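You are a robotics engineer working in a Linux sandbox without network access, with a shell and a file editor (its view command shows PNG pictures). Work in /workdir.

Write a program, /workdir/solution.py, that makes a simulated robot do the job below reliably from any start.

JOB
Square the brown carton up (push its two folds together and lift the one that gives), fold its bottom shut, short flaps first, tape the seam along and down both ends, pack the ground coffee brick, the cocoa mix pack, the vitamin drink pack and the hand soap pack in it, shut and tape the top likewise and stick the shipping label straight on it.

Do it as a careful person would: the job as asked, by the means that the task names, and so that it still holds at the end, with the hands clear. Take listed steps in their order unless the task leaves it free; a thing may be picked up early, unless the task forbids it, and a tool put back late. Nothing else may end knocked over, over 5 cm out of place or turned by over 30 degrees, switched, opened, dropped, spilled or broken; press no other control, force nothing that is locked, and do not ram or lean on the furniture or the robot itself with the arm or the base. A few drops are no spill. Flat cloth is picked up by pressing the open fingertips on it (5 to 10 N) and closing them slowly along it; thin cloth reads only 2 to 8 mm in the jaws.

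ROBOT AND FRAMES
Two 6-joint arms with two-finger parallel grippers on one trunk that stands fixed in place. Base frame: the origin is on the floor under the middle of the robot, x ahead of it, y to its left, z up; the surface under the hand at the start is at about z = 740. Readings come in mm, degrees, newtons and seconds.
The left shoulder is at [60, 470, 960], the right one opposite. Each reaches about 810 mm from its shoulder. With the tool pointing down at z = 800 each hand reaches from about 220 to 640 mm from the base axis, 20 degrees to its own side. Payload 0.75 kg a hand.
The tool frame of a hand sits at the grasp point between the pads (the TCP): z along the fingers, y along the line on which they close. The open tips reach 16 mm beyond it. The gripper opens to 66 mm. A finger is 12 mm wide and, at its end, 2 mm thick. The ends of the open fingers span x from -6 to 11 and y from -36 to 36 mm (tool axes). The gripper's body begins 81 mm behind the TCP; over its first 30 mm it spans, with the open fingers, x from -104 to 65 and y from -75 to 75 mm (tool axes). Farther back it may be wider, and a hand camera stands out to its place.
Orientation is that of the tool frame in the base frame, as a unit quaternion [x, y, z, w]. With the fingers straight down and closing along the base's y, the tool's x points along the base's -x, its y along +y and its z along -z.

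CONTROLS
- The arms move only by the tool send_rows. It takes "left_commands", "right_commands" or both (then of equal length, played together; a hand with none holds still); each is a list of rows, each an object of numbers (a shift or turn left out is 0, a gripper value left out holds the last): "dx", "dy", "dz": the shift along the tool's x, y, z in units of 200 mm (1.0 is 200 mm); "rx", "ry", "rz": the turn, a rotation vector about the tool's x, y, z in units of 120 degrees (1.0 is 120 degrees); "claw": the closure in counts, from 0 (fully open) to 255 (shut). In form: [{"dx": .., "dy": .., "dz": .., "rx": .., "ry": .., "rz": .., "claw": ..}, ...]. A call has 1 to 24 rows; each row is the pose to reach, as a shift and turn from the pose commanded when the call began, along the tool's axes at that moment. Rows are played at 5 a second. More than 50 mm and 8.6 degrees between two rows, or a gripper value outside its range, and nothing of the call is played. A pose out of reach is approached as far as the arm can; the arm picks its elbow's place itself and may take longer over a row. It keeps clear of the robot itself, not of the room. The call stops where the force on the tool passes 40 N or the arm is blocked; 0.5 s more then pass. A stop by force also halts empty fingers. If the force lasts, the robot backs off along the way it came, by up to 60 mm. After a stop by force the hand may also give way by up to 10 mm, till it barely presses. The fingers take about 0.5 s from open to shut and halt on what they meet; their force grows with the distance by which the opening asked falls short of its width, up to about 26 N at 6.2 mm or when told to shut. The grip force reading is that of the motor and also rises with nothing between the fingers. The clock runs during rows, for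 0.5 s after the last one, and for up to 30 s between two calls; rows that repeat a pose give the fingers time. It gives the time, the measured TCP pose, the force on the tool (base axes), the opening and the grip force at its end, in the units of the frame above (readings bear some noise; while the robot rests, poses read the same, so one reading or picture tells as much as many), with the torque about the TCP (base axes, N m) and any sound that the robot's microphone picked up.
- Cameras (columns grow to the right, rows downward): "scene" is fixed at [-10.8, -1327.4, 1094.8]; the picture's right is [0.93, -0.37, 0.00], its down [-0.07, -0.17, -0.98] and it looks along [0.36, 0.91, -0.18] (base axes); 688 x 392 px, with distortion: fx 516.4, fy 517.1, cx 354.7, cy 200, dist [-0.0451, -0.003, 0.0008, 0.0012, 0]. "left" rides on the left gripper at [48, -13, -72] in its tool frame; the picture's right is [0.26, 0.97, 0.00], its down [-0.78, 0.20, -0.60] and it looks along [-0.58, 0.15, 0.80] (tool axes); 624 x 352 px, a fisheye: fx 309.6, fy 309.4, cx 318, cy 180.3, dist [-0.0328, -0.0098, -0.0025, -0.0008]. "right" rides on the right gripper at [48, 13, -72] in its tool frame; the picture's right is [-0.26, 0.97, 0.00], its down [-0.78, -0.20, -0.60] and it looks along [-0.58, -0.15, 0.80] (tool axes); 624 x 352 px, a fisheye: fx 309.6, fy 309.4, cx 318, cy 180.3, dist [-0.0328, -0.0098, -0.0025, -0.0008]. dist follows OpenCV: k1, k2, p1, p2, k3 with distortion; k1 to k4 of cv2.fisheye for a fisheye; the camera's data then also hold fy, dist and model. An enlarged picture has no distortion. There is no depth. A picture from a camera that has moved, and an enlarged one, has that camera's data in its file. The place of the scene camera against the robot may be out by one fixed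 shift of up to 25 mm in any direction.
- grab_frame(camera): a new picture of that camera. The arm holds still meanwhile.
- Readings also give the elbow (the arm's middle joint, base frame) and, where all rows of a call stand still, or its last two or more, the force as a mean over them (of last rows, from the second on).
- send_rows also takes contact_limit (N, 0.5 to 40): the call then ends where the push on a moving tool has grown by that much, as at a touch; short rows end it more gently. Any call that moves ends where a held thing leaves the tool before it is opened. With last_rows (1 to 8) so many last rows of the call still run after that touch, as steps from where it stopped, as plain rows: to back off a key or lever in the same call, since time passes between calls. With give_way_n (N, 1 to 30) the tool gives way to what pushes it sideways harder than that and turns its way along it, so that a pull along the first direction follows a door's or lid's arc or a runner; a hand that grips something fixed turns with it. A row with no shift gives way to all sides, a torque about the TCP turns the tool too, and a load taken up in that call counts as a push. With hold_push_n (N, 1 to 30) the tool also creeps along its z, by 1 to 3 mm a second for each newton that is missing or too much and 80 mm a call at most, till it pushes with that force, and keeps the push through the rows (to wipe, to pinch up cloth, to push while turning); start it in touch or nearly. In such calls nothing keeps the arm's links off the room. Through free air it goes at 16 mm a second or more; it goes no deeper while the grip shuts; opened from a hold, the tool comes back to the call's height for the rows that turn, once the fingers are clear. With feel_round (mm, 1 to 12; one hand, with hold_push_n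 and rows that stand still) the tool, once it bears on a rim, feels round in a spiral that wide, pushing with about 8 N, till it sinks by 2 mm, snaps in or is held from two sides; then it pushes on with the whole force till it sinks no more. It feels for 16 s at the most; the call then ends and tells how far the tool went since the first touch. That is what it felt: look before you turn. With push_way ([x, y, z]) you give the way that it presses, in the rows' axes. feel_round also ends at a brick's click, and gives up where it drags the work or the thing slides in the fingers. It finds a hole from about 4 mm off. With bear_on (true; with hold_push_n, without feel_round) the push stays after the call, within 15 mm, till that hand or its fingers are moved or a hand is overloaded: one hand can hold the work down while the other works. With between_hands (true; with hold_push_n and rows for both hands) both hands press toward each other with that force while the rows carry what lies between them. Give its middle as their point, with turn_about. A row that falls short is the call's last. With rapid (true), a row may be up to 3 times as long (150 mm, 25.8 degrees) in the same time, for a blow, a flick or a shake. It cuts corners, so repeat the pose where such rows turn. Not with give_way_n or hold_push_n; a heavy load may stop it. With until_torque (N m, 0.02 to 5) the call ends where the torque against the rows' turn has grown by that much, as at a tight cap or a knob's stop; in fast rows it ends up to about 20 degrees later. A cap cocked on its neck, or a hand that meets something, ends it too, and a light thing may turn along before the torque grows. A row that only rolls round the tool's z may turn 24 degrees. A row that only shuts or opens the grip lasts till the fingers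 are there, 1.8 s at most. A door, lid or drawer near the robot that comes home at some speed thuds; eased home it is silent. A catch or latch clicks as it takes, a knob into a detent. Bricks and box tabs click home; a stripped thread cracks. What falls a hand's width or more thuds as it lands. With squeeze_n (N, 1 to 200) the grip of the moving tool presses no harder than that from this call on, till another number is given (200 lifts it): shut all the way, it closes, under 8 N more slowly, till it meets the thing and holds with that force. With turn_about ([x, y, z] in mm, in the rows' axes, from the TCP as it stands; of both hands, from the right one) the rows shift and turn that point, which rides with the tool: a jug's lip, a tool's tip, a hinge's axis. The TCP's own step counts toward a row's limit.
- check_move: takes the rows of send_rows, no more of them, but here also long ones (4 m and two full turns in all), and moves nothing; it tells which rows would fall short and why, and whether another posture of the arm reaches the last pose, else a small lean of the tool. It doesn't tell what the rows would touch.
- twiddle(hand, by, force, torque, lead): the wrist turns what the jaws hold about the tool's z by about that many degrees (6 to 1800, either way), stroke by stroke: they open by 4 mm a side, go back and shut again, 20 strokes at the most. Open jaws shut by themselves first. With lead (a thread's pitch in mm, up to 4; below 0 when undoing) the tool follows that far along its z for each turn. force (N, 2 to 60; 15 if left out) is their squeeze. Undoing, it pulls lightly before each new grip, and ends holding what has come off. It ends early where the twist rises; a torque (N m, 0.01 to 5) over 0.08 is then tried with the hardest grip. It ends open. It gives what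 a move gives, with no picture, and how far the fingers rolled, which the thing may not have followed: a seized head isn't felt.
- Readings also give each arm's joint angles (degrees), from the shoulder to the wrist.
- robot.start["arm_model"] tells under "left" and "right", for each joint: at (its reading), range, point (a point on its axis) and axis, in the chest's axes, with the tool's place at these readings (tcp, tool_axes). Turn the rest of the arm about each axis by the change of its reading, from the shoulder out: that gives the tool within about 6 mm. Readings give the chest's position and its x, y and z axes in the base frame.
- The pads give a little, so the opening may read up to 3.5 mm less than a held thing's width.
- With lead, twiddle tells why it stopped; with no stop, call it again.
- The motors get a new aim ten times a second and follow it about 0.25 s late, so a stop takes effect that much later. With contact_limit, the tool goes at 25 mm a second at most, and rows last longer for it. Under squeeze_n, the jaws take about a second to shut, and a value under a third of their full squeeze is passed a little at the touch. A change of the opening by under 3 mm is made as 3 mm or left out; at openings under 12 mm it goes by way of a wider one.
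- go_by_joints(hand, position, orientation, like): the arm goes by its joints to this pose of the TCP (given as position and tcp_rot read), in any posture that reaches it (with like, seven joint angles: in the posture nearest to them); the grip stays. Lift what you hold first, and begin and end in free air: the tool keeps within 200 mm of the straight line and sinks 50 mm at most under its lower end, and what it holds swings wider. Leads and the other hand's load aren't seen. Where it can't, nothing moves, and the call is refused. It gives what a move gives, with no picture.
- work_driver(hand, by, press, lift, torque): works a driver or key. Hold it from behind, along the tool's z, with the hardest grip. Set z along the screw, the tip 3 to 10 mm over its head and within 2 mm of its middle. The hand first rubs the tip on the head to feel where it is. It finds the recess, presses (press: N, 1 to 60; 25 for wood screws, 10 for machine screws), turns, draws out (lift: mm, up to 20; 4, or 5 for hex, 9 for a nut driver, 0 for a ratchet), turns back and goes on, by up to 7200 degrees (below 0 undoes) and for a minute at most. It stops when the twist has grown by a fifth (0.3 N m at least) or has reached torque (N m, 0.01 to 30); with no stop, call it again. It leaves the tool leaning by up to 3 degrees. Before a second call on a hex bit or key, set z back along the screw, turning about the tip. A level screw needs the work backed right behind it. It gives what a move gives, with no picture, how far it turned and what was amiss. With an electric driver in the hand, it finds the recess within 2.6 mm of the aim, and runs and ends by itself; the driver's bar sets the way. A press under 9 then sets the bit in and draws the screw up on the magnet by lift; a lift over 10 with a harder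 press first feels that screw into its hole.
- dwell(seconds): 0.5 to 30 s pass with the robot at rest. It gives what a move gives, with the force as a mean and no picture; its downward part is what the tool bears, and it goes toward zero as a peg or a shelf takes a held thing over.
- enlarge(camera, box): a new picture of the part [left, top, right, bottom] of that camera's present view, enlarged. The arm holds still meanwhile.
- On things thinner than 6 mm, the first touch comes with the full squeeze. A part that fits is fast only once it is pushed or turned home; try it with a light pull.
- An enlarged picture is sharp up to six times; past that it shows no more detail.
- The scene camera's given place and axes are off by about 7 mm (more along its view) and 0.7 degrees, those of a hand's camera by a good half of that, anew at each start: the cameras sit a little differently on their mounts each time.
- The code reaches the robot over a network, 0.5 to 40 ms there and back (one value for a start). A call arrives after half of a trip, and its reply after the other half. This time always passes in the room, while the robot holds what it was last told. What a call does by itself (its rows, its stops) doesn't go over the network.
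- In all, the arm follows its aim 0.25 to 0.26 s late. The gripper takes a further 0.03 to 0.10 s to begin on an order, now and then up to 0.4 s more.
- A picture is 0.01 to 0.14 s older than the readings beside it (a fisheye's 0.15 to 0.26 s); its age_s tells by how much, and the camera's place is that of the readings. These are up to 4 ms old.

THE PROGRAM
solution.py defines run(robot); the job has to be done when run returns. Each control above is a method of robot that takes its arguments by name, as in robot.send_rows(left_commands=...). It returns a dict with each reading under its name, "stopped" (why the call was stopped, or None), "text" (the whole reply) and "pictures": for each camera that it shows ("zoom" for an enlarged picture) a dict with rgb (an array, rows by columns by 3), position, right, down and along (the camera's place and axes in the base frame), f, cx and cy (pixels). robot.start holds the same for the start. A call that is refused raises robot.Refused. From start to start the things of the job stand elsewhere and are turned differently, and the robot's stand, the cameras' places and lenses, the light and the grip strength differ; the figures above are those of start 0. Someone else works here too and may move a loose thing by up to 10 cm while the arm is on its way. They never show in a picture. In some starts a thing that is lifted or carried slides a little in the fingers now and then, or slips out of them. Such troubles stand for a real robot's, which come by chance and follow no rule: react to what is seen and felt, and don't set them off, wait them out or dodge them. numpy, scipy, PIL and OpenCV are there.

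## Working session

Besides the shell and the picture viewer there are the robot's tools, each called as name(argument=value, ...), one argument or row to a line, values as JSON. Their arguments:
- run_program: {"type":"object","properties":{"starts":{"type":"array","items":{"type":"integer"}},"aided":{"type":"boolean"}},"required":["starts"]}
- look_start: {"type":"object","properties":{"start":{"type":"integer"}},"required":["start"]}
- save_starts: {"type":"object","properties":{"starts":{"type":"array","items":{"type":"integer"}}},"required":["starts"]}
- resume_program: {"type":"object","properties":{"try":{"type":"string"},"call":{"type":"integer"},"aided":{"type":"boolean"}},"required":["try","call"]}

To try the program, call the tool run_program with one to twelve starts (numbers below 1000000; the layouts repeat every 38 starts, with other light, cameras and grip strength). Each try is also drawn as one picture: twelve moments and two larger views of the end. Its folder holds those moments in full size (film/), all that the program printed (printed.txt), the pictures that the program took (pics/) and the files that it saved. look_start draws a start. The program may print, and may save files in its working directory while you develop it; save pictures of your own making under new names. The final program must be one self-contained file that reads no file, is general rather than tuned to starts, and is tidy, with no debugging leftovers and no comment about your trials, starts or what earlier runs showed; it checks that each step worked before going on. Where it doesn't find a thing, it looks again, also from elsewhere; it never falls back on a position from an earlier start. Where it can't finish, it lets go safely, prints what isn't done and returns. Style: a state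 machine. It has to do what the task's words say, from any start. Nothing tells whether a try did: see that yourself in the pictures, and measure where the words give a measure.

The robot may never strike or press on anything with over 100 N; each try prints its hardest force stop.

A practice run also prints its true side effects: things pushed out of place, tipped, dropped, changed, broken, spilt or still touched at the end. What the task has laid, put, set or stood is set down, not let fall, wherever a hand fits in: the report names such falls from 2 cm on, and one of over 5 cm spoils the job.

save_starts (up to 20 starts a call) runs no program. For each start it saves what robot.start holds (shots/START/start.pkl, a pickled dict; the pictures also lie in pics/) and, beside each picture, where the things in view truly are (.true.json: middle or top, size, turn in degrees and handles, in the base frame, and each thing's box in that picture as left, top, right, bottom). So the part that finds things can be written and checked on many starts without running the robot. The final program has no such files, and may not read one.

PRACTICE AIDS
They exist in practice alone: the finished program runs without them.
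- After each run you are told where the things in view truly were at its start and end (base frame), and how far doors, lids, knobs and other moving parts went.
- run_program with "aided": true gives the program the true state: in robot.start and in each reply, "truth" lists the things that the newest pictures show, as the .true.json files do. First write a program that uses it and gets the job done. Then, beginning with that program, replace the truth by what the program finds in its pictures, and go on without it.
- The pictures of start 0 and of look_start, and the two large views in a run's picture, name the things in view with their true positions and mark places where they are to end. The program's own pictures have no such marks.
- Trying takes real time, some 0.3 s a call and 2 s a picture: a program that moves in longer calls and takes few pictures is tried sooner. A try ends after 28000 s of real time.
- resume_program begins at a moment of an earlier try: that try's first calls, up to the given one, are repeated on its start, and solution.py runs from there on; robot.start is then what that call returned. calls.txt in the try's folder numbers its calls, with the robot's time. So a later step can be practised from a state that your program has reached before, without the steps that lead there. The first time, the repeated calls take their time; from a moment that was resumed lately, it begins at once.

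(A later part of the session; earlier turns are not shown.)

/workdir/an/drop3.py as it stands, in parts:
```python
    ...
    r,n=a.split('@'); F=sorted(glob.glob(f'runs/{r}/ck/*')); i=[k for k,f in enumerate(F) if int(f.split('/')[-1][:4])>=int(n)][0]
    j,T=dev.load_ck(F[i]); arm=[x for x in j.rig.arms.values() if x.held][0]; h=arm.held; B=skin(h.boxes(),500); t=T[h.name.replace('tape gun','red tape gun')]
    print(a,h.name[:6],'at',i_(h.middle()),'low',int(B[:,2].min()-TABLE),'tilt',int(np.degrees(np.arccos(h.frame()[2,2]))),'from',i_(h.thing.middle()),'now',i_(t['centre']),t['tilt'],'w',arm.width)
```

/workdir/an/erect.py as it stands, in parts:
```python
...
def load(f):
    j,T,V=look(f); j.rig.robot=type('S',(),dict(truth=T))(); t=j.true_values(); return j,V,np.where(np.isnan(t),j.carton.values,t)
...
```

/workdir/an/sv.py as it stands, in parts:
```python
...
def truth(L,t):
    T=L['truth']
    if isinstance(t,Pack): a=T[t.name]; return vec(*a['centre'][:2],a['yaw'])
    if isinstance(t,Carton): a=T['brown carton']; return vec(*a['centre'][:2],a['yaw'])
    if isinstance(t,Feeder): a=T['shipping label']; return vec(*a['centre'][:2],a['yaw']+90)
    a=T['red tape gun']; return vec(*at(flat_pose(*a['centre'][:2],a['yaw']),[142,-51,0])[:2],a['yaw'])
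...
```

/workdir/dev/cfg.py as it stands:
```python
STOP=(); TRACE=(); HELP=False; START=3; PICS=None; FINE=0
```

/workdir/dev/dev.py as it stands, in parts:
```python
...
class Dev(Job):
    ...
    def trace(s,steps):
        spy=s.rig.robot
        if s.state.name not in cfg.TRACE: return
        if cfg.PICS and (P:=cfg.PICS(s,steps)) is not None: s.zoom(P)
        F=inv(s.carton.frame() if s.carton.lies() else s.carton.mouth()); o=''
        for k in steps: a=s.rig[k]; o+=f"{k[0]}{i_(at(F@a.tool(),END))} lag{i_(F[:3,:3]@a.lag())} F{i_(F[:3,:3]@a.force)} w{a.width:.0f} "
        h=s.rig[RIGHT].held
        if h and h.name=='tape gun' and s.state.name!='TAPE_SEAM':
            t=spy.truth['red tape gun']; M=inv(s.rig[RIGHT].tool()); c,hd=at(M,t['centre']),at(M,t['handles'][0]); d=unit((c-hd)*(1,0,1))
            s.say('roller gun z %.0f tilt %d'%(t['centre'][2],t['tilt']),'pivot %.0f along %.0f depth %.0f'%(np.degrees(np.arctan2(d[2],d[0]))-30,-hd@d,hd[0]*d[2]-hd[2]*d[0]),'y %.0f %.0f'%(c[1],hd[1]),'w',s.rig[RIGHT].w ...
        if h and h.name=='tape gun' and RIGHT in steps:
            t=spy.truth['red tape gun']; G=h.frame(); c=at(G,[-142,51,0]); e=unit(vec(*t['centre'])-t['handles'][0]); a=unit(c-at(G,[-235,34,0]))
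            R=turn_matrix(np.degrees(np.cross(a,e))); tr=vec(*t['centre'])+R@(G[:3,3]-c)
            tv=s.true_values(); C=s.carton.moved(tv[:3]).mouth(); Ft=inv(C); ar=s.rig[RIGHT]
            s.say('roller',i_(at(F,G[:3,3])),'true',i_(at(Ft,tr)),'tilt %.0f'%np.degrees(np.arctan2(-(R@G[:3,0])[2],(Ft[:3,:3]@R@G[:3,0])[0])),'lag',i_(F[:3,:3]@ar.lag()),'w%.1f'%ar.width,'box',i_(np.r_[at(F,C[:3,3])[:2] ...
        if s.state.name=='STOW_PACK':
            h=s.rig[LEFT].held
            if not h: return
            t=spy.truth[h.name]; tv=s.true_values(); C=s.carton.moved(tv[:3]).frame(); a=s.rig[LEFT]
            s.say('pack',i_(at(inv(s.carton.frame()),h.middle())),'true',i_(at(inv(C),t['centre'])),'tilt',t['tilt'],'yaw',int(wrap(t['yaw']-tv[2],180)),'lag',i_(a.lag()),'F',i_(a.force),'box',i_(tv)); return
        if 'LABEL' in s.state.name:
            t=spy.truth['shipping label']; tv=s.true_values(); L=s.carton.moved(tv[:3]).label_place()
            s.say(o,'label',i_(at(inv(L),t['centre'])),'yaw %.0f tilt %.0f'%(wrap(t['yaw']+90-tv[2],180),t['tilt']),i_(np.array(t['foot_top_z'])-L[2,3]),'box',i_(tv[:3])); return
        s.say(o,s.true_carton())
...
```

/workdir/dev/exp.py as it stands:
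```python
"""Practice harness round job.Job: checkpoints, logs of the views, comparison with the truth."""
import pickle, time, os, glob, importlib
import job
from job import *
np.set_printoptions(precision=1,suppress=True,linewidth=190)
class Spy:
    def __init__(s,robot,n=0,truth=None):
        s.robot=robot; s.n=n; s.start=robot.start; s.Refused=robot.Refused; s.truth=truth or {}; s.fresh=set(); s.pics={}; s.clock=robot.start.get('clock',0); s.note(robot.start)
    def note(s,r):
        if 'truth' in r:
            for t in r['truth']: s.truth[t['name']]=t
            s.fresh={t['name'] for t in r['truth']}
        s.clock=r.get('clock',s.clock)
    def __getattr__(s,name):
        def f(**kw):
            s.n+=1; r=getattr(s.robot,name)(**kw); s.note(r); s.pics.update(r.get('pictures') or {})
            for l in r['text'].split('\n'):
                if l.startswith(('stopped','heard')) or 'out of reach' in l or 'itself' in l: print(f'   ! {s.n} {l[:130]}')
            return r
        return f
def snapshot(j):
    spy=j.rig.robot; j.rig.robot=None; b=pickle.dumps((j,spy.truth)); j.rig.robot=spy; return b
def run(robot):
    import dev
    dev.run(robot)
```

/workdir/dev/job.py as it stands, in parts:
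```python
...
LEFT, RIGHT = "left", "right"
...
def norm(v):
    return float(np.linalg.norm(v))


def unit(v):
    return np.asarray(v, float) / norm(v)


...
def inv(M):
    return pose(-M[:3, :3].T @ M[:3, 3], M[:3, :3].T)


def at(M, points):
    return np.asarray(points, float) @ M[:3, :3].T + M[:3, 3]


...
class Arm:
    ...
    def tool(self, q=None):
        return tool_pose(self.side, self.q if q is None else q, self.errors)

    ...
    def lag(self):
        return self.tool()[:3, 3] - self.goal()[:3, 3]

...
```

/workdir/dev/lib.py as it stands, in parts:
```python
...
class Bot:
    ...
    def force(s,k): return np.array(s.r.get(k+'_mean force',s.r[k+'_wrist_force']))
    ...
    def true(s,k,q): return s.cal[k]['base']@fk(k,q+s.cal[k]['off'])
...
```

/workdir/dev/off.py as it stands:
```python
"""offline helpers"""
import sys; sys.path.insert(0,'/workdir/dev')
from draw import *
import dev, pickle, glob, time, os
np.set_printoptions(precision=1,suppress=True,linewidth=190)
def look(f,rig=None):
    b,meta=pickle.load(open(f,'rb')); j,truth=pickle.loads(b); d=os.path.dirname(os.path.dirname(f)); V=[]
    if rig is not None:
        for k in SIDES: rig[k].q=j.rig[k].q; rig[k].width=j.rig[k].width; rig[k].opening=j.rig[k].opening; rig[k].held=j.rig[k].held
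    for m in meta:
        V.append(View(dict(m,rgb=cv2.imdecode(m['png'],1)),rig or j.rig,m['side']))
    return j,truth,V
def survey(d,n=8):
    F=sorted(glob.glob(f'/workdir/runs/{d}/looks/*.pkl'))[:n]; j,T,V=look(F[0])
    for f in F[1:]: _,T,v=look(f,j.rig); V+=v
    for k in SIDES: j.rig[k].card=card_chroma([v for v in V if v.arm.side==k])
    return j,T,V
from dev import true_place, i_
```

View /workdir/runs/110_start13/film.png

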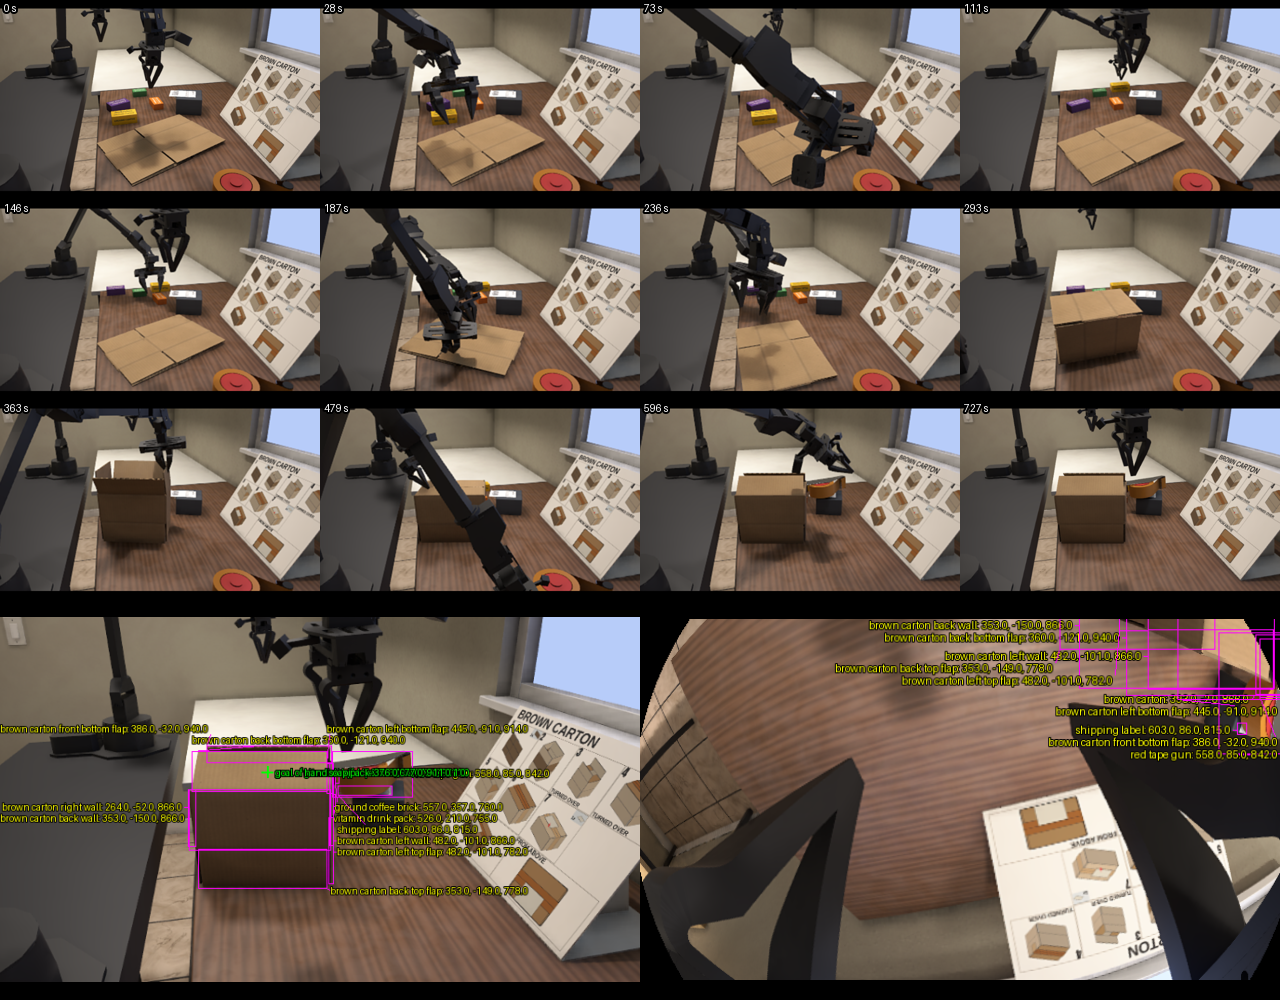

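```bash
cd /workdir; grep -l "left the tool" runs/*/out.txt | while read f; do echo $f $(grep -m3 -B40 "! .*left the tool" $f | grep -E "^[0-9]+ t=|left the tool" | grep -B1 "left the tool" | grep -v "^--" | cut -c1-48 | tr '\n' ' '); done; cat an/drop3.py; echo "STOP=('RECOVER','PUT_GUN_BACK'); TRACE=('TAPE_SEAM',); HELP=False; START=13; PICS=None; FINE=0; HALT=('land_gun',)" > dev/cfg.py
cat > dev/trial.py <<'EOF'
from exp import *
def patch(Dev):
    def trace(s,steps):
        spy=s.rig.robot
        if not s.rig[RIGHT].held: return
        t=spy.truth['red tape gun']; M=inv(s.rig[RIGHT].tool()); c,hd=at(M,t['centre']),at(M,t['handles'][0]); d=unit((c-hd)*(1,0,1))
        s.say('t%.1f gun z %.0f'%(spy.clock,t['centre'][2]),'pivot %.0f along %.0f depth %.0f'%(np.degrees(np.arctan2(d[2],d[0]))-30,-hd@d,hd[0]*d[2]-hd[2]*d[0]),'y %.0f %.0f'%(c[1],hd[1]),'w',s.rig[RIGHT].width,'g',(10*M[:3,:3]@-Z).round(),'F',s.rig[RIGHT].force.round(),'red tape gun' in spy.fresh)
    Dev.trace=trace
EOF
```

```text
runs/038_start18/out.txt ! 103 ['stopped in row 8 (right hand): the he
runs/051_start18/out.txt ! 223 ['stopped in row 12 (right hand): the h
runs/053_start18/out.txt ! 307 ['stopped in row 4 (left hand): the hel
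runs/090_start2/out.txt 193 t=307 MAKE_ROOM ! 204 stopped in row 6 (left hand): the held
runs/090_start5/out.txt 40 t=88 MAKE_ROOM ! 51 stopped in row 5 (left hand): the held t
runs/091_start1/out.txt 42 t=94 MAKE_ROOM ! 51 stopped in row 1 (left hand): the held t
runs/092_start1/out.txt 693 t=1251 TAPE_SEAM ! 696 stopped in row 6 (right hand): the held
runs/092_start5/out.txt 40 t=90 MAKE_ROOM ! 49 stopped in row 6 (left hand): the held t MAKE_ROOM: stopped in row 6 (left hand): the hel 72 t=140 MAKE_ROOM ! 83 stopped in row 6 (left hand): the held t
runs/096_start1/out.txt 73 t=131 MAKE_ROOM ! 84 stopped in row 5 (left hand): the held t
runs/096_start10/out.txt 326 t=577 PUT_GUN_BACK ! 329 stopped in row 13 (right hand): the hel
runs/096_start12/out.txt 55 t=111 MAKE_ROOM ! 65 stopped in row 6 (left hand): the held t 328 t=568 PUT_GUN_BACK ! 330 stopped in row 4 (right hand): the held
runs/096_start5/out.txt 488 t=852 PUT_GUN_BACK ! 490 stopped in row 14 (right hand): the hel
runs/096_start9/out.txt 1046 t=1861 TAPE_SEAM ! 1049 stopped in row 6 (right hand): the hel
runs/099_start10/out.txt 326 t=577 PUT_GUN_BACK ! 329 stopped in row 13 (right hand): the hel
runs/102_start10/out.txt 333 t=584 PUT_GUN_BACK ! 336 stopped in row 11 (right hand): the hel
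runs/110_start13/out.txt 269 t=484 TAPE_SEAM ! 285 stopped in row 1 (right hand): the held
import sys; sys.path.insert(0,'/workdir/dev')
from off import *
for a in sys.argv[1:]:
    r,n=a.split('@'); F=sorted(glob.glob(f'runs/{r}/ck/*')); i=[k for k,f in enumerate(F) if int(f.split('/')[-1][:4])>=int(n)][0]
    j,T=dev.load_ck(F[i]); arm=[x for x in j.rig.arms.values() if x.held][0]; h=arm.held; B=skin(h.boxes(),500); t=T[h.name.replace('tape gun','red tape gun')]
    print(a,h.name[:6],'at',i_(h.middle()),'low',int(B[:,2].min()-TABLE),'tilt',int(np.degrees(np.arccos(h.frame()[2,2]))),'from',i_(h.thing.middle()),'now',i_(t['centre']),t['tilt'],'w',arm.width)
```

resume_program(
  try="110_start13",
  call=269,
  aided=true,
)

```text
start 13: the program ran to its end; ended at 511 s after 16 calls; force stops 0; side effects: wj carton back bottom is still touched; wj carton front bottom is still touched; picture: runs/111_start13/film.png
truly, at the start (base frame, mm): brown carton middle [380.0, -203.0, 742.0], turned 23.0 degrees; ground coffee brick middle [338.0, 23.0, 760.0], turned 2.0 degrees; brown carton inside top [398.0, -244.0, 818.0], turned 23.0 degrees; cocoa mix pack middle [322.0, 152.0, 758.0], turned -155.0 degrees; vitamin drink pack middle [494.0, 144.0, 755.0], turned 96.0 degrees; hand soap pack middle [437.0, 304.0, 755.0], turned -178.0 degrees; shipping label middle [603.0, 86.0, 815.0], turned -110.0 degrees; brown carton left wall middle [348.0, -216.0, 748.0], turned to 2.0 degrees (shut 90.0, open 0.0); brown carton left bottom flap middle [381.0, -295.0, 748.0], turned to 0.0 degrees (shut 90.0, open 0.0); brown carton front bottom flap middle [415.0, -285.0, 742.0], turned to 0.0 degrees (shut 90.0, open 0.0); brown carton left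 top flap middle [315.0, -138.0, 748.0], turned to 0.0 degrees (shut 90.0, open 0.0); brown carton back wall middle [518.0, -144.0, 751.0], turned to 178.0 degrees (shut 90.0, open 0.0); brown carton front top flap middle [346.0, -121.0, 742.0], turned to 0.0 degrees (shut 90.0, open 0.0); brown carton back bottom flap middle [553.0, -226.0, 751.0], turned to 0.0 degrees (shut 90.0, open 0.0); brown carton back top flap middle [484.0, -62.0, 751.0], turned to 0.0 degrees (shut 90.0, open 0.0); brown carton right bottom flap middle [584.0, -209.0, 744.0], turned to -0.0 degrees (shut 90.0, open 0.0)
truly, at the end (base frame, mm): brown carton middle [389.0, 1.0, 866.0], turned 169.0 degrees; ground coffee brick middle [557.0, 357.0, 760.0], turned 1.0 degrees; brown carton inside top [374.0, -74.0, 911.0], turned 169.0 degrees; cocoa mix pack middle [318.0, 359.0, 758.0], turned -179.0 degrees; vitamin drink pack middle [526.0, 210.0, 755.0], turned 98.0 degrees; hand soap pack middle [437.0, 304.0, 755.0], turned -178.0 degrees; shipping label middle [603.0, 86.0, 815.0], turned -110.0 degrees; brown carton right bottom flap middle [298.0, -60.0, 913.0], turned to 89.7 degrees (shut 90.0, open 0.0); brown carton front bottom flap middle [381.0, -36.0, 918.0], turned to 89.1 degrees (shut 90.0, open 0.0); brown carton right wall middle [261.0, -51.0, 866.0], turned to 87.5 degrees (shut 90.0, open 0.0); brown carton back bottom flap middle [360.0, -110.0, 917.0], turned to 89.9 degrees (shut 90.0, open 0.0); brown carton back wall middle [352.0, -148.0, 866.0], turned to 92.5 degrees (shut 90.0, open 0.0); brown carton left bottom flap middle [443.0, -86.0, 913.0], turned to 89.7 degrees (shut 90.0, open 0.0); brown carton right top flap middle [261.0, -51.0, 781.0],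 turned to -0.0 degrees (shut 90.0, open 0.0); brown carton front top flap middle [390.0, 4.0, 778.0], turned to -3.8 degrees (shut 90.0, open 0.0); brown carton back top flap middle [353.0, -145.0, 778.0], turned to 4.8 degrees (shut 90.0, open 0.0)
truly, parts that move: brown carton left wall turns from 90 (shut) to 0 (open) degrees: 2 at the start, 2 to 135 on the way, 87.6 at the end; brown carton left bottom flap turns from 90 (shut) to 0 (open) degrees: 0 at the start, 0 to 130.3 on the way, 89.7 at the end; brown carton front bottom flap turns from 90 (shut) to 0 (open) degrees: 0 at the start, -53.9 to 90.3 on the way, 89.1 at the end; brown carton left top flap turns from 90 (shut) to 0 (open) degrees: 0 at the start, 0 to 0.4 on the way, 0.3 at the end; brown carton back wall turns from 90 (shut) to 0 (open) degrees: 178 at the start, 45 to 178 on the way, 92.5 at the end; brown carton front top flap turns from 90 (shut) to 0 (open) degrees: 0 at the start, -4.6 to 2.5 on the way, -3.8 at the end; brown carton back bottom flap turns from 90 (shut) to 0 (open) degrees: 0 at the start, -52.8 to 90.8 on the way, 89.9 at the end; brown carton back top flap turns from 90 (shut) to 0 (open) degrees: 0 at the start, -1.7 to 5.1 on the way, 4.8 at the end
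```

```bash
cd /workdir; cat runs/111*/out.txt | cut -c1-150
```

```text
0.3 from /workdir/runs/110_start13/ck/0269_TAPE_SEAM_t484.pkl
269 t=484 TAPE_SEAM
  272 t491.4 gun z 1066 pivot 14 along 59 depth -25 y -18 -0 w 21.8 g [ 0. -7.  7.] F [ 2. -1. -6.] True
  273 t496.7 gun z 1254 pivot 14 along 56 depth -22 y -22 -5 w 21.8 g [9. 2. 4.] F [-0.  0. -7.] True
  274 t499.4 gun z 1108 pivot 14 along 54 depth -21 y -21 -5 w 21.8 g [8. 2. 6.] F [-4. -2. -6.] True
  275 t500.1 gun z 1106 pivot 14 along 55 depth -21 y -21 -4 w 21.8 g [8. 2. 6.] F [-5. -3. -7.] True
  276 t500.9 gun z 1102 pivot 14 along 55 depth -20 y -22 -5 w 21.8 g [8. 2. 6.] F [-3. -2. -5.] True
   aim -46.0
  279 t503.6 gun z 1097 pivot 13 along 54 depth -20 y -21 -5 w 21.8 g [6. 2. 8.] F [-7. -6. -9.] True
   aim -4.0
  282 t506.7 gun z 1006 pivot 14 along 51 depth -21 y -21 -4 w 21.8 g [6. 1. 8.] F [ 8.  6. -1.] True
  283 t507.4 gun z 1010 pivot 13 along 49 depth -22 y -21 -4 w 21.8 g [6. 1. 8.] F [ 5.  3. -4.] True
  284 t509.7 gun z 1005 pivot 17 along 45 depth -31 y -26 13 w 16.0 g [ 6. -1.  8.] F [-8. -6. -4.] True
   ! 285 stopped in row 1 (right hand): the held thing left the tool; the commanded pose is now the measured one
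  285 t510.7 gun z 1005 pivot 17 along 40 depth -27 y -34 7 w 0.0 g [ 6. -1.  8.] F [-6. -3. -2.] False
TAPE_SEAM: stopped in row 1 (right hand): the held thing left the tool; the commanded pose is now the measured one
285 t=511 RECOVER
```

```bash
cd /workdir; for r in 101 103 104 105; do grep -h "pivot" runs/${r}*/out.txt | awk 'NR%5==1' | head -4 | cut -c1-120; done; sed -n '/^25[0-9] .*FETCH_GUN/,/^269 /p' runs/110_start13/out.txt | cut -c1-140; python3 -c "
import json;T=json.load(open('shots/13/pics/000_scene.true.json'));print([t for t in (T if isinstance(T,list) else T['things']) if 'gun' in t['name']])"
```

```text
  327 roller gun z 1135 tilt 87 pivot 18 along 51 depth 8 y -10 -4 w 23.5 g [6,3,7] True
  334 roller gun z 786 tilt 7 pivot 17 along 46 depth 13 y -18 0 w 21.8 g [-6,0,8] True
  334 roller gun z 1132 tilt 87 pivot 17 along 50 depth 8 y -12 -1 w 22.6 g [6,3,7] True
  339 roller gun z 909 tilt 19 pivot 19 along 44 depth 15 y -16 0 w 21.8 g [-5,0,9] True
  346 roller gun z 769 tilt 0 pivot 0 along 46 depth 9 y -18 -0 w 21.8 g [-5,0,9] True
252 t=460 FETCH_GUN
  258 insp 0.62 uptur [367,-73,-11,87,90,90,90,90] err [-2,0,1,-1,0,0,0,0] 
  261 see tape g 68/75 [684,-497,12] by [1,8,2] err[-1,5,0]
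  264 see tape g 71/93 [688,-497,12] by [4,0,0] err[3,5,0]
269 t=484 TAPE_SEAM
[]
```

```bash
cd /workdir; echo "STOP=('RECOVER','TAPE_SEAM'); TRACE=('TAPE_SEAM',); HELP=False; START=13; PICS=None; FINE=0" > dev/cfg.py
cat > dev/trial.py <<'EOF'
from exp import *
def patch(Dev):
    def trace(s,steps):
        spy=s.rig.robot; a=s.rig[RIGHT]
        t=spy.truth['red tape gun']; M=inv(a.tool()); c,hd=at(M,t['centre']),at(M,t['handles'][0]); d=unit((c-hd)*(1,0,1))
        if norm(hd)>140: return
        s.say('t%.1f gun z %.0f'%(spy.clock,t['centre'][2]),'pivot %.0f along %.0f depth %.0f'%(np.degrees(np.arctan2(d[2],d[0]))-30,-hd@d,hd[0]*d[2]-hd[2]*d[0]),'y %.0f %.0f'%(c[1],hd[1]),'w',a.width,'tcp',a.tool()[:3,3].round(),'lag',a.lag().round(),'F',a.force.round(),'red tape gun' in spy.fresh, t['handles'][0])
    Dev.trace=trace
EOF
```

```text
(no output)
```

resume_program(
  try="110_start13",
  call=252,
  aided=true,
)

```text
start 13: the program ran to its end; ended at 486 s after 18 calls; force stops 0; side effects: wj carton back bottom is still touched; wj carton front bottom is still touched; wj gun is still touched; picture: runs/112_start13/film.png
truly, at the start (base frame, mm): brown carton middle [380.0, -203.0, 742.0], turned 23.0 degrees; ground coffee brick middle [338.0, 23.0, 760.0], turned 2.0 degrees; brown carton inside top [398.0, -244.0, 818.0], turned 23.0 degrees; cocoa mix pack middle [322.0, 152.0, 758.0], turned -155.0 degrees; vitamin drink pack middle [494.0, 144.0, 755.0], turned 96.0 degrees; hand soap pack middle [437.0, 304.0, 755.0], turned -178.0 degrees; shipping label middle [603.0, 86.0, 815.0], turned -110.0 degrees; brown carton left wall middle [348.0, -216.0, 748.0], turned to 2.0 degrees (shut 90.0, open 0.0); brown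 carton left bottom flap middle [381.0, -295.0, 748.0], turned to 0.0 degrees (shut 90.0, open 0.0); brown carton front bottom flap middle [415.0, -285.0, 742.0], turned to 0.0 degrees (shut 90.0, open 0.0); brown carton left top flap middle [315.0, -138.0, 748.0], turned to 0.0 degrees (shut 90.0, open 0.0); brown carton back wall middle [518.0, -144.0, 751.0], turned to 178.0 degrees (shut 90.0, open 0.0); brown carton front top flap middle [346.0, -121.0, 742.0], turned to 0.0 degrees (shut 90.0, open 0.0); brown carton back bottom flap middle [553.0, -226.0, 751.0], turned to 0.0 degrees (shut 90.0, open 0.0); brown carton back top flap middle [484.0, -62.0, 751.0], turned to 0.0 degrees (shut 90.0, open 0.0); brown carton right bottom flap middle [584.0, -209.0, 744.0], turned to -0.0 degrees (shut 90.0, open 0.0)
truly, at the end (base frame, mm): brown carton middle [389.0, 2.0, 866.0], turned 168.0 degrees; ground coffee brick middle [557.0, 357.0, 760.0], turned 1.0 degrees; brown carton inside top [373.0, -74.0, 911.0], turned 168.0 degrees; cocoa mix pack middle [318.0, 359.0, 758.0], turned -179.0 degrees; vitamin drink pack middle [526.0, 210.0, 755.0], turned 98.0 degrees; hand soap pack middle [437.0, 304.0, 755.0], turned -178.0 degrees; shipping label middle [603.0, 86.0, 815.0], turned -110.0 degrees; red tape gun middle [533.0, -480.0, 921.0], turned 12.0 degrees; brown carton front bottom flap middle [381.0, -36.0, 917.0], turned to 90.3 degrees (shut 90.0, open 0.0); brown carton right wall middle [261.0, -51.0, 866.0], turned to 87.6 degrees (shut 90.0, open 0.0); brown carton back bottom flap middle [360.0, -110.0, 917.0], turned to 90.3 degrees (shut 90.0, open 0.0); brown carton back wall middle [352.0, -148.0, 866.0], turned to 92.4 degrees (shut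 90.0, open 0.0); brown carton left bottom flap middle [443.0, -86.0, 913.0], turned to 90.0 degrees (shut 90.0, open 0.0); brown carton right top flap middle [261.0, -50.0, 781.0], turned to -0.0 degrees (shut 90.0, open 0.0); brown carton front top flap middle [389.0, 4.0, 778.0], turned to -4.4 degrees (shut 90.0, open 0.0); brown carton back top flap middle [353.0, -144.0, 778.0], turned to 5.0 degrees (shut 90.0, open 0.0)
truly, parts that move: brown carton left wall turns from 90 (shut) to 0 (open) degrees: 2 at the start, 2 to 135 on the way, 87.6 at the end; brown carton left bottom flap turns from 90 (shut) to 0 (open) degrees: 0 at the start, 0 to 130.3 on the way, 90 at the end; brown carton front bottom flap turns from 90 (shut) to 0 (open) degrees: 0 at the start, -53.9 to 90.3 on the way, 90.3 at the end; brown carton left top flap turns from 90 (shut) to 0 (open) degrees: 0 at the start, 0 to 0.4 on the way, 0.3 at the end; brown carton back wall turns from 90 (shut) to 0 (open) degrees: 178 at the start, 45 to 178 on the way, 92.4 at the end; brown carton front top flap turns from 90 (shut) to 0 (open) degrees: 0 at the start, -4.6 to 2.5 on the way, -4.4 at the end; brown carton back bottom flap turns from 90 (shut) to 0 (open) degrees: 0 at the start, -52.8 to 90.8 on the way, 90.3 at the end; brown carton back top flap turns from 90 (shut) to 0 (open) degrees: 0 at the start, -1.7 to 5.1 on the way, 5 at the end
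```

```bash
cd /workdir; cat runs/112*/out.txt | cut -c1-190
```

```text
0.3 from /workdir/runs/110_start13/ck/0252_FETCH_GUN_t460.pkl
252 t=460 FETCH_GUN
  258 insp 0.65 uptur [368,-72,-11,87,90,90,90,90] err [-2,0,1,0,0,0,0,0] 
  261 see tape g 67/75 [684,-497,12] by [1,8,2] err[0,5,0]
  262 t475.2 gun z 769 pivot 0 along 31 depth -34 y -12 4 w 47.7 tcp [ 476. -507.  803.] lag [2. 1. 1.] F [ 1. -0.  1.] True [447.0, -518.0, 769.0]
  264 see tape g 69/96 [685,-498,12] by [1,0,0] err[1,5,0]
  265 t477.3 gun z 769 pivot 0 along 44 depth -14 y -10 6 w 47.7 tcp [ 488. -503.  783.] lag [1. 2. 0.] F [-3.  0.  1.] True [447.0, -518.0, 769.0]
  266 t478.0 gun z 769 pivot 0 along 44 depth -14 y -14 4 w 47.7 tcp [ 489. -505.  783.] lag [ 2. -0.  1.] F [ 1. -2.  1.] True [447.0, -518.0, 769.0]
  267 t478.7 gun z 769 pivot -0 along 42 depth -13 y -14 3 w 47.7 tcp [ 487. -506.  782.] lag [ 0. -1. -0.] F [ 2. -1. -1.] True [447.0, -518.0, 769.0]
  268 t479.8 gun z 769 pivot -0 along 53 depth 10 y -11 5 w 48.0 tcp [ 498. -501.  759.] lag [-2.  1.  0.] F [-5. -0.  5.] True [447.0, -518.0, 769.0]
  269 t481.4 gun z 769 pivot 0 along 53 depth 10 y -14 2 w 21.8 tcp [ 500. -501.  759.] lag [-0.  1.  0.] F [-4.  0.  4.] True [448.0, -514.0, 769.0]
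  270 t485.8 gun z 921 pivot 8 along 53 depth -21 y -14 3 w 21.8 tcp [ 499. -502.  948.] lag [-1.  1. -1.] F [-1.  0. -7.] True [446.0, -516.0, 934.0]
270 t=486 TAPE_SEAM
```

```bash
cd /workdir; cat an/tc.py; ls runs/096_start3/looks | tr '\n' ' '; grep -n -A2 PUT_GUN runs/096_start3/out.txt | cut -c1-120; sed -n 1,140p src/d_sight.py
```

```text
import sys; sys.path.insert(0,'/workdir/dev')
from off import *
ims=[]
for a in sys.argv[2:]:
    r,n=a.split('@'); j,T,V=look(f'runs/{r}/looks/{int(n):04d}.pkl'); im=V[0].rgb.astype(np.uint8).copy(); cv2.putText(im,a,(5,15),0,.5,(0,255,0)); ims.append(im)
sheet(ims,int(sys.argv[1]))
0006.pkl 0010.pkl 0014.pkl 0018.pkl 0023.pkl 0027.pkl 0032.pkl 0036.pkl 0039.pkl 0043.pkl 0052.pkl 0061.pkl 0064.pkl 0071.pkl 0079.pkl 0082.pkl 0090.pkl 0097.pkl 0100.pkl 0111.pkl 0118.pkl 0123.pkl 0134.pkl 0143.pkl 0172.pkl 0175.pkl 0190.pkl 0193.pkl 0196.pkl 0199.pkl 0215.pkl 0218.pkl 0228.pkl 0231.pkl 0241.pkl 0244.pkl 0268.pkl 0271.pkl 0274.pkl 0277.pkl 0284.pkl 0290.pkl 0294.pkl 0303.pkl 0307.pkl 0329.pkl 0337.pkl 0340.pkl 0343.pkl 0346.pkl 0349.pkl 0352.pkl 0355.pkl 0371.pkl 0374.pkl 0377.pkl 0380.pkl 0398.pkl 0401.pkl 0404.pkl 0408.pkl 0417.pkl 0428.pkl 0431.pkl 0434.pkl 0438.pkl 0449.pkl 0458.pkl 0461.pkl 0464.pkl 0468.pkl 0478.pkl 0487.pkl 0490.pkl 0493.pkl 0497.pkl 0507.pkl 0516.pkl 0519.pkl 0522.pkl 0526.pkl 0529.pkl 0544.pkl 0547.pkl 0557.pkl 0560.pkl 0570.pkl 0573.pkl 0597.pkl 0600.pkl 0603.pkl 0606.pkl 0612.pkl 0618.pkl 0621.pkl 0628.pkl 0633.pkl 0655.pkl 0662.pkl 0665.pkl 0668.pkl 0671.pkl 0674.pkl 0677.pkl 0680.pkl 0683.pkl 0686.pkl 0690.pkl 0702.pkl 0705.pkl 0709.pkl 0720.pkl 0748.pkl 0751.pkl 0754.pkl 72:323 t=566 PUT_GUN_BACK
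73-  329 see tape g BAD 9/22 [1,-1,0,-2,-11,1] by [1,-1,0,-2,-11,1] err[6,7,0]
74-  337 see tape g 64/73 [585,-601,9] by [1,-4,-1] err[-2,1,0]
--
137:649 t=1145 PUT_GUN_BACK
138-  655 see tape g BAD 10/22 [3,-1,1,0,-4,0] by [3,-1,1,0,-4,0] err[5,9,7]
139-  662 see tape g 62/70 [587,-600,9] by [-1,-4,-1] err[-2,0,0]


# ---------------------------------------------------------------------------------------------
# Measuring in pictures
# ---------------------------------------------------------------------------------------------

def above(value, limit, softness):
    return np.clip(0.5 + (value - limit) / softness, 0, 1)


def chroma(rgb):
    logs = np.log(rgb + 4)
    return logs[..., 0] - logs[..., 1], logs[..., 1] - logs[..., 2]


def card_chroma(views, carton=None):
    """The carton's colour as one camera shows it: the densest bright tan in its pictures, or on the flat carton."""
    rgb = np.concatenate([view.rgb.reshape(-1, 3) for view in views])
    if carton:
        points = at(carton.frame(), list(itertools.product(range(-100, 251, 5), range(-115, 116, 5), [10])))
        rgb = np.concatenate([sample(view.rgb, view.project(points[view.sees(points)])) for view in views])
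    rgb = rgb[(rgb[:, 0] > 110) & (rgb[:, 0] < 248)]
    counts, a_bins, b_bins = np.histogram2d(*chroma(rgb), (40, 36), ((0.13, 0.33), (0.26, 0.44)), weights=rgb[:, 1] ** 2)
    i, j = np.unravel_index(cv2.GaussianBlur(counts, (0, 0), 1.5).argmax(), counts.shape)
    return (a_bins[i] + 0.0025, b_bins[j] + 0.0025) if counts.any() else views[0].arm.card


def tint_map(rgb, card, tint):
    """How much each pixel has the named colour, 0 to 1. Colours are told relative to the carton's."""
    a, b = chroma(rgb)
    burnt = rgb.min(2) > 235
    a, b, light = np.where(burnt, -0.21, a - card[0]), np.where(burnt, -0.31, b - card[1]), rgb.max(2)
    redness = a - 0.75 * b
    border = 0.2 * b + 0.17 - 0.22 * above(rgb[..., 0], 243, 10)    # of yellow and orange; glare cuts the red off
    tests = {
        "card": lambda: (above(0.06, redness, 0.04), above(b, -0.11, 0.05), above(0.2, b, 0.1), above(a, -0.26, 0.1)),
        "wood": lambda: (above(redness, 0.06, 0.04), above(0.32, redness, 0.1), above(0.22, b, 0.1), above(b, -0.3, 0.1)),
        "yellow": lambda: (above(-0.15, redness, 0.06), above(b, 0.1, 0.1), above(border, a, 0.05), above(a, -0.28, 0.08)),
        "orange": lambda: (above(b, 0.11, 0.06), above(a, border, 0.05), above(b + 0.22, a, 0.1)),
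        "tape": lambda: (above(b, 0.11, 0.06), above(a, 0.2 * b - 0.05, 0.05), above(b + 0.15, a, 0.1)),
        "purple": lambda: (above(-0.5, b, 0.15), above(redness, 0.33, 0.1)),
        "green": lambda: (above(-0.36, a, 0.15), above(b, -0.3, 0.1)),
        "red": lambda: (above(redness, 0.5, 0.2), above(0.25, b, 0.1), above(b, -0.5, 0.1)),
        "white": lambda: (above(-0.19, b, 0.06), above(-0.12, a, 0.06), above(a, -0.36, 0.06), above(light, 160, 40)),
    }[tint]()
    result = np.prod(tests + (above(light, 30, 20),), axis=0).astype(np.float32)
    return result if tint in ("card", "wood", "red") else without_lettering(result)


def without_lettering(shares):
    """Fills each patch of a tint up to its convex hull."""
    mask = cv2.morphologyEx((shares > 0.5).astype(np.uint8), cv2.MORPH_OPEN, np.ones((3, 3)))
    mask = cv2.morphologyEx(mask, cv2.MORPH_CLOSE, cv2.getStructuringElement(cv2.MORPH_ELLIPSE, (9, 9)))
    filled = np.zeros_like(shares)
    for patch in cv2.findContours(mask, cv2.RETR_EXTERNAL, cv2.CHAIN_APPROX_SIMPLE)[0]:
        cv2.fillConvexPoly(filled, cv2.convexHull(patch), 1)
    return np.maximum(shares, cv2.erode(filled, np.ones((3, 3))))


def sample(image, pixels):
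    """The image's values at the pixels (columns, rows); zero outside of it."""
    shape, count = pixels.shape[:-1], pixels.size // 2
    grid = np.zeros((-(-max(count, 1) // 1000) * 1000, 2), np.float32)
    grid[:count] = np.clip(pixels.reshape(-1, 2), -9, 9999)
    values = cv2.remap(image, grid.reshape(-1, 1000, 2), None, cv2.INTER_LINEAR)
    return values.reshape(-1, *image.shape[2:])[:count].reshape(shape + image.shape[2:])


class View:
    """A picture of a hand's camera, with where the arms stood for it."""

    def __init__(self, picture, rig, side):
        self.arm, self.q = rig[side], rig[side].q.copy()
        self.rgb = cv2.GaussianBlur(picture["rgb"].astype(np.float32), (0, 0), 0.7)
        self.focus, self.middle = vec(picture["f"], picture["fy"]), vec(picture["cx"], picture["cy"])
        self.distortion = np.r_[picture["dist"][::-1], 1]
        self.jitter = np.zeros(6)
        self.tints = {}
        self.free = self.free_pixels(rig)

    def camera(self, errors=None, jitter=None):
        jitter = self.jitter if jitter is None else jitter
        errors = self.arm.errors if errors is None else errors
        return camera_pose(self.arm.side, self.q, errors) @ pose(jitter[:3], turn_matrix(jitter[3:]))

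    def eye(self):
        return self.camera()[:3, 3]

    def project(self, points, camera=None):
        camera = self.camera() if camera is None else camera
        local = (points - camera[:3, 3]) @ camera[:3, :3]
        radius = np.hypot(local[..., 0], local[..., 1]) + 1e-9
        angle = np.minimum(np.arctan2(radius, local[..., 2]), 1.4)
        return self.middle + self.focus * local[..., :2] * (angle * np.polyval(self.distortion, angle**2) / radius)[..., None]

    def rays(self, pixels):
        flat = (pixels - self.middle) / self.focus
        radius = np.linalg.norm(flat, axis=-1) + 1e-9
        angle = np.minimum(radius, 1.2)
        for _ in range(8):
            angle = np.minimum(radius / np.polyval(self.distortion, angle**2), 1.4)
        local = np.concatenate([flat * (np.sin(angle) / radius)[..., None], np.cos(angle)[..., None]], -1)
        return local @ self.camera()[:3, :3].T

    def free_pixels(self, rig):
        """1 where the picture shows neither the robot nor the lens's rim."""
        height, width = self.rgb.shape[:2]
        grid = np.stack(np.meshgrid(np.arange(2, width, 4), np.arange(2, height, 4)), -1).astype(float)
        opening = max(self.arm.width, 0)
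        screens = finger_boxes(self.arm.tool(), opening, 2) + rig[other(self.arm.side)].own_boxes()
        covered = hidden(self.eye(), self.eye() + 500 * self.rays(grid).reshape(-1, 3), screens).reshape(grid.shape[:2])
        covered |= np.linalg.norm(grid - self.middle, axis=-1) > 303
        covered = cv2.dilate(covered.astype(np.uint8), np.ones((3, 3)))
        return cv2.resize(1 - covered, (width, height), interpolation=cv2.INTER_NEAREST).astype(np.float32)

    def tint(self, name):
        if name not in self.tints:
            self.tints[name] = tint_map(self.rgb, self.arm.card, name)
        return self.tints[name]

    def contrast(self):
        """How sharply the picture changes at each pixel, 0 to 1."""
        if "contrast" not in self.tints:
            logs = np.log(self.rgb + 25)
            slope = np.sqrt((cv2.Sobel(logs, -1, 1, 0) ** 2 + cv2.Sobel(logs, -1, 0, 1) ** 2).mean(2))
            self.tints["contrast"] = cv2.GaussianBlur(np.minimum(slope, 1), (0, 0), 0.8)
        return self.tints["contrast"]

    def sees(self, points, screens=()):
        return (sample(self.free, self.project(points)) > 0.99) & ~hidden(self.eye(), points, screens)


def contour(piece, eye, spacing):
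    """Points on a part's outline as the eye sees it, with the outline's direction, in the part's frame."""
    half, local = piece.half, at(inv(piece.place), eye)
    if piece.kind == "disc":
        angles = np.linspace(0, 2 * np.pi, max(12, int(2 * np.pi * half[0] / spacing)), endpoint=False)
        ring = np.column_stack([np.cos(angles), np.sin(angles), 0 * angles])
        return ring * half[0] + Z * half[2] * np.sign(local[2]), np.cross(Z, ring)
    points, ways, thin = [], [], int(np.argmin(half))
```

```bash
cd /workdir; python3 an/tc.py 2 096_start3@329 096_start3@655 110_start13@278 110_start13@264; sed -n 140,262p src/d_sight.py
```

```text
    points, ways, thin = [], [], int(np.argmin(half))
    for k in range(3):
        i, j = (k + 1) % 3, (k + 2) % 3
        count = max(1, round(2 * half[k] / spacing))
        for si, sj in ((1, 1), (1, -1), (-1, 1), (-1, -1)):
            if piece.kind == "solid":
                shown = (si * local[i] > half[i]) != (sj * local[j] > half[j])
            else:
                shown = k != thin and (si if thin == i else sj) * local[thin] > 0
            if shown:
                edge = np.zeros((count, 3))
                edge[:, i], edge[:, j] = si * half[i], sj * half[j]
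                edge[:, k] = ((np.arange(count) + 0.5) / count * 2 - 1) * half[k]
                points.append(edge)
                ways.append(np.tile(np.eye(3)[k], (count, 1)))
    return (np.concatenate(points), np.concatenate(ways)) if points else (np.zeros((0, 3)), np.zeros((0, 3)))


class Outline:
    """The visible outline of one thing in one view, as points that are tied to its parts."""

    def __init__(self, view, thing, screens, spacing=9):
        self.view, self.thing = view, thing
        camera, parts = view.camera(), thing.parts(thing.values)
        eye = camera[:3, 3]
        found = [(i, *contour(p, eye, max(3, spacing * norm(p.place[:3, 3] - eye) / 310)))
                 for i, p in enumerate(parts) if p.kind]
        self.owner = np.concatenate([np.full(len(points), i) for i, points, _ in found])
        self.local = np.concatenate([points for _, points, _ in found])
        places = np.array([p.place for p in parts])[self.owner]
        points = self.points(parts)
        ways = np.einsum("nij,nj->ni", places[:, :3, :3], np.concatenate([ways for _, _, ways in found]))
        outward = np.cross(ways, points - eye)
        outward /= np.linalg.norm(outward, axis=1, keepdims=True) + 1e-9
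        outward *= np.where(((points - places[:, :3, 3]) * outward).sum(1) < 0, -1, 1)[:, None]
        own = [(p.place, p.half) for p in parts if p.kind != "disc"]
        keep = view.sees(points + 0.7 * outward, own + list(screens)) & (np.linalg.norm(points - eye, axis=1) < 650)
        self.owner, self.local, self.outward = self.owner[keep], self.local[keep], outward[keep]
        points, ways = points[keep], ways[keep]
        tinted = [(p.place, p.half) for p in parts if p.kind]
        self.outer = ~hidden(eye, eye + 9 * (points + 5 * self.outward - eye), tinted)
        self.pixels = view.project(points, camera)
        along = view.project(points + ways, camera) - self.pixels
        along /= np.linalg.norm(along, axis=1, keepdims=True) + 1e-9
        self.normals = np.column_stack([-along[:, 1], along[:, 0]])
        flip = ((view.project(points + self.outward, camera) - self.pixels) * self.normals).sum(1) < 0
        self.normals[flip] *= -1

    def points(self, parts):
        places = np.array([p.place for p in parts])[self.owner]
        return np.einsum("nij,nj->ni", places[:, :3, :3], self.local) + places[:, :3, 3]

    def edges(self, radius, plain):
        """For each point, how far outward the picture's edge lies (pixels), and whether one was found.

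        An edge is a change of colour where the thing's tint ends; plain is the weight of other changes.
        """
        step = 0.5 if radius < 8 else 1.0
        side = round(3 / step)
        offsets = step * np.arange(-round(radius / step) - side, round(radius / step) + side + 1)
        grid = self.pixels[:, None] + offsets[:, None] * self.normals[:, None]
        along = (self.normals[:, ::-1] * (1, -1))[:, None]
        colours = sum(sample(self.view.rgb, grid + k * along) for k in (-1.5, 0, 1.5)) / 3
        tints = np.cumsum(sample(self.view.tint(self.thing.tint), grid), 1)
        free = sample(self.view.free, grid) > 0.99
        count = len(offsets) - 2 * side

        def moved(array, by):
            return array[:, side + by:side + by + count]

        near = max(1, round(0.5 / step))
        change = np.linalg.norm(moved(colours, near) - moved(colours, -near), axis=2) / (2 * near * step)
        change /= moved(colours, 0).mean(2) + 30
        ending = (moved(tints, -1) - moved(tints, -side) - moved(tints, side - 1) + moved(tints, 0)) / (side - 1)
        window = 1 - 0.5 * (offsets[side:-side] / radius) ** 2
        score = np.sqrt(change) * (plain + np.maximum(ending, 0)) * window * (moved(free, -side) & moved(free, side))
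        rows, best = np.arange(len(score)), score.argmax(1)
        found = (score[rows, best] > 0.05) & (change[rows, best] > 0.025) & (best > 0) & (best < count - 1)
        for _ in range(2):
            best = np.clip(best, 1, count - 2)
            best = best - 1 + np.column_stack([change[rows, best + k] for k in (-1, 0, 1)]).argmax(1)
        best = np.clip(best, 1, count - 2)
        a, b, c = (change[rows, best + k] for k in (-1, 0, 1))
        return offsets[side + best] + step * np.clip(0.5 * (a - c) / np.minimum(a - 2 * b + c, -1e-9), -1, 1), found


ERROR_DOUBT = np.r_[[2.5] * 6, [15] * 3, [3.5] * 3, [0.45] * 3]
JITTER_DOUBT = vec(0.4, 0.4, 0.4, 0.08, 0.08, 0.08)


def fit(views, things, radii, screens=(), calibrate=False, plain=0.0):
    """Moves the things, and with calibrate the arms' errors too, till their outlines lie on the pictures' edges.

    Returns, for each thing, how many points of its silhouette lie on an edge and how many are in view.
    """
    arms = list(dict.fromkeys(view.arm for view in views)) if calibrate else []
    blocks = [(thing, "values", thing.values.copy(), thing.doubt()) for thing in things]
    blocks += [(arm, "errors", np.zeros(15), ERROR_DOUBT) for arm in arms]
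    blocks += [(view, "jitter", np.zeros(6), JITTER_DOUBT) for view in views]
    ends = np.cumsum([len(block[2]) for block in blocks])
    columns = {block[0]: np.arange(end - len(block[2]), end) for block, end in zip(blocks, ends)}
    expected, doubt = (np.concatenate([block[i] for block in blocks]) for i in (2, 3))
    support = {}
    for radius in radii:
        now = np.concatenate([getattr(owner, name) for owner, name, _, _ in blocks])
        variants = {thing: [thing.parts(thing.values + 0.02 * e) for e in np.vstack([0 * thing.values, np.eye(len(thing.values))])]
                    for thing in things}
        slopes, misses, support = [], [], {thing: np.zeros(2, int) for thing in things}
        for view in views:
            camera = view.camera()
            cameras = [(columns[view][i], view.camera(jitter=view.jitter + 0.02 * e)) for i, e in enumerate(np.eye(6))]
            if calibrate:
                cameras += [(columns[view.arm][i], view.camera(view.arm.errors + 0.02 * e)) for i, e in enumerate(np.eye(15))]
            for thing in things:
                others = [(p.place, p.half) for o in things if o is not thing for p in variants[o][0]]
                outline = Outline(view, thing, others + list(screens))
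                if len(outline.pixels) < 4:
                    continue
                offsets, found = outline.edges(radius, plain)
                support[thing] += (outline.outer & found & (np.abs(offsets) < 1.5)).sum(), outline.outer.sum()
                points = outline.points(variants[thing][0])
                moves = [(column, view.project(points, moved)) for column, moved in cameras]
                moves += [(column, view.project(outline.points(parts), camera))
```

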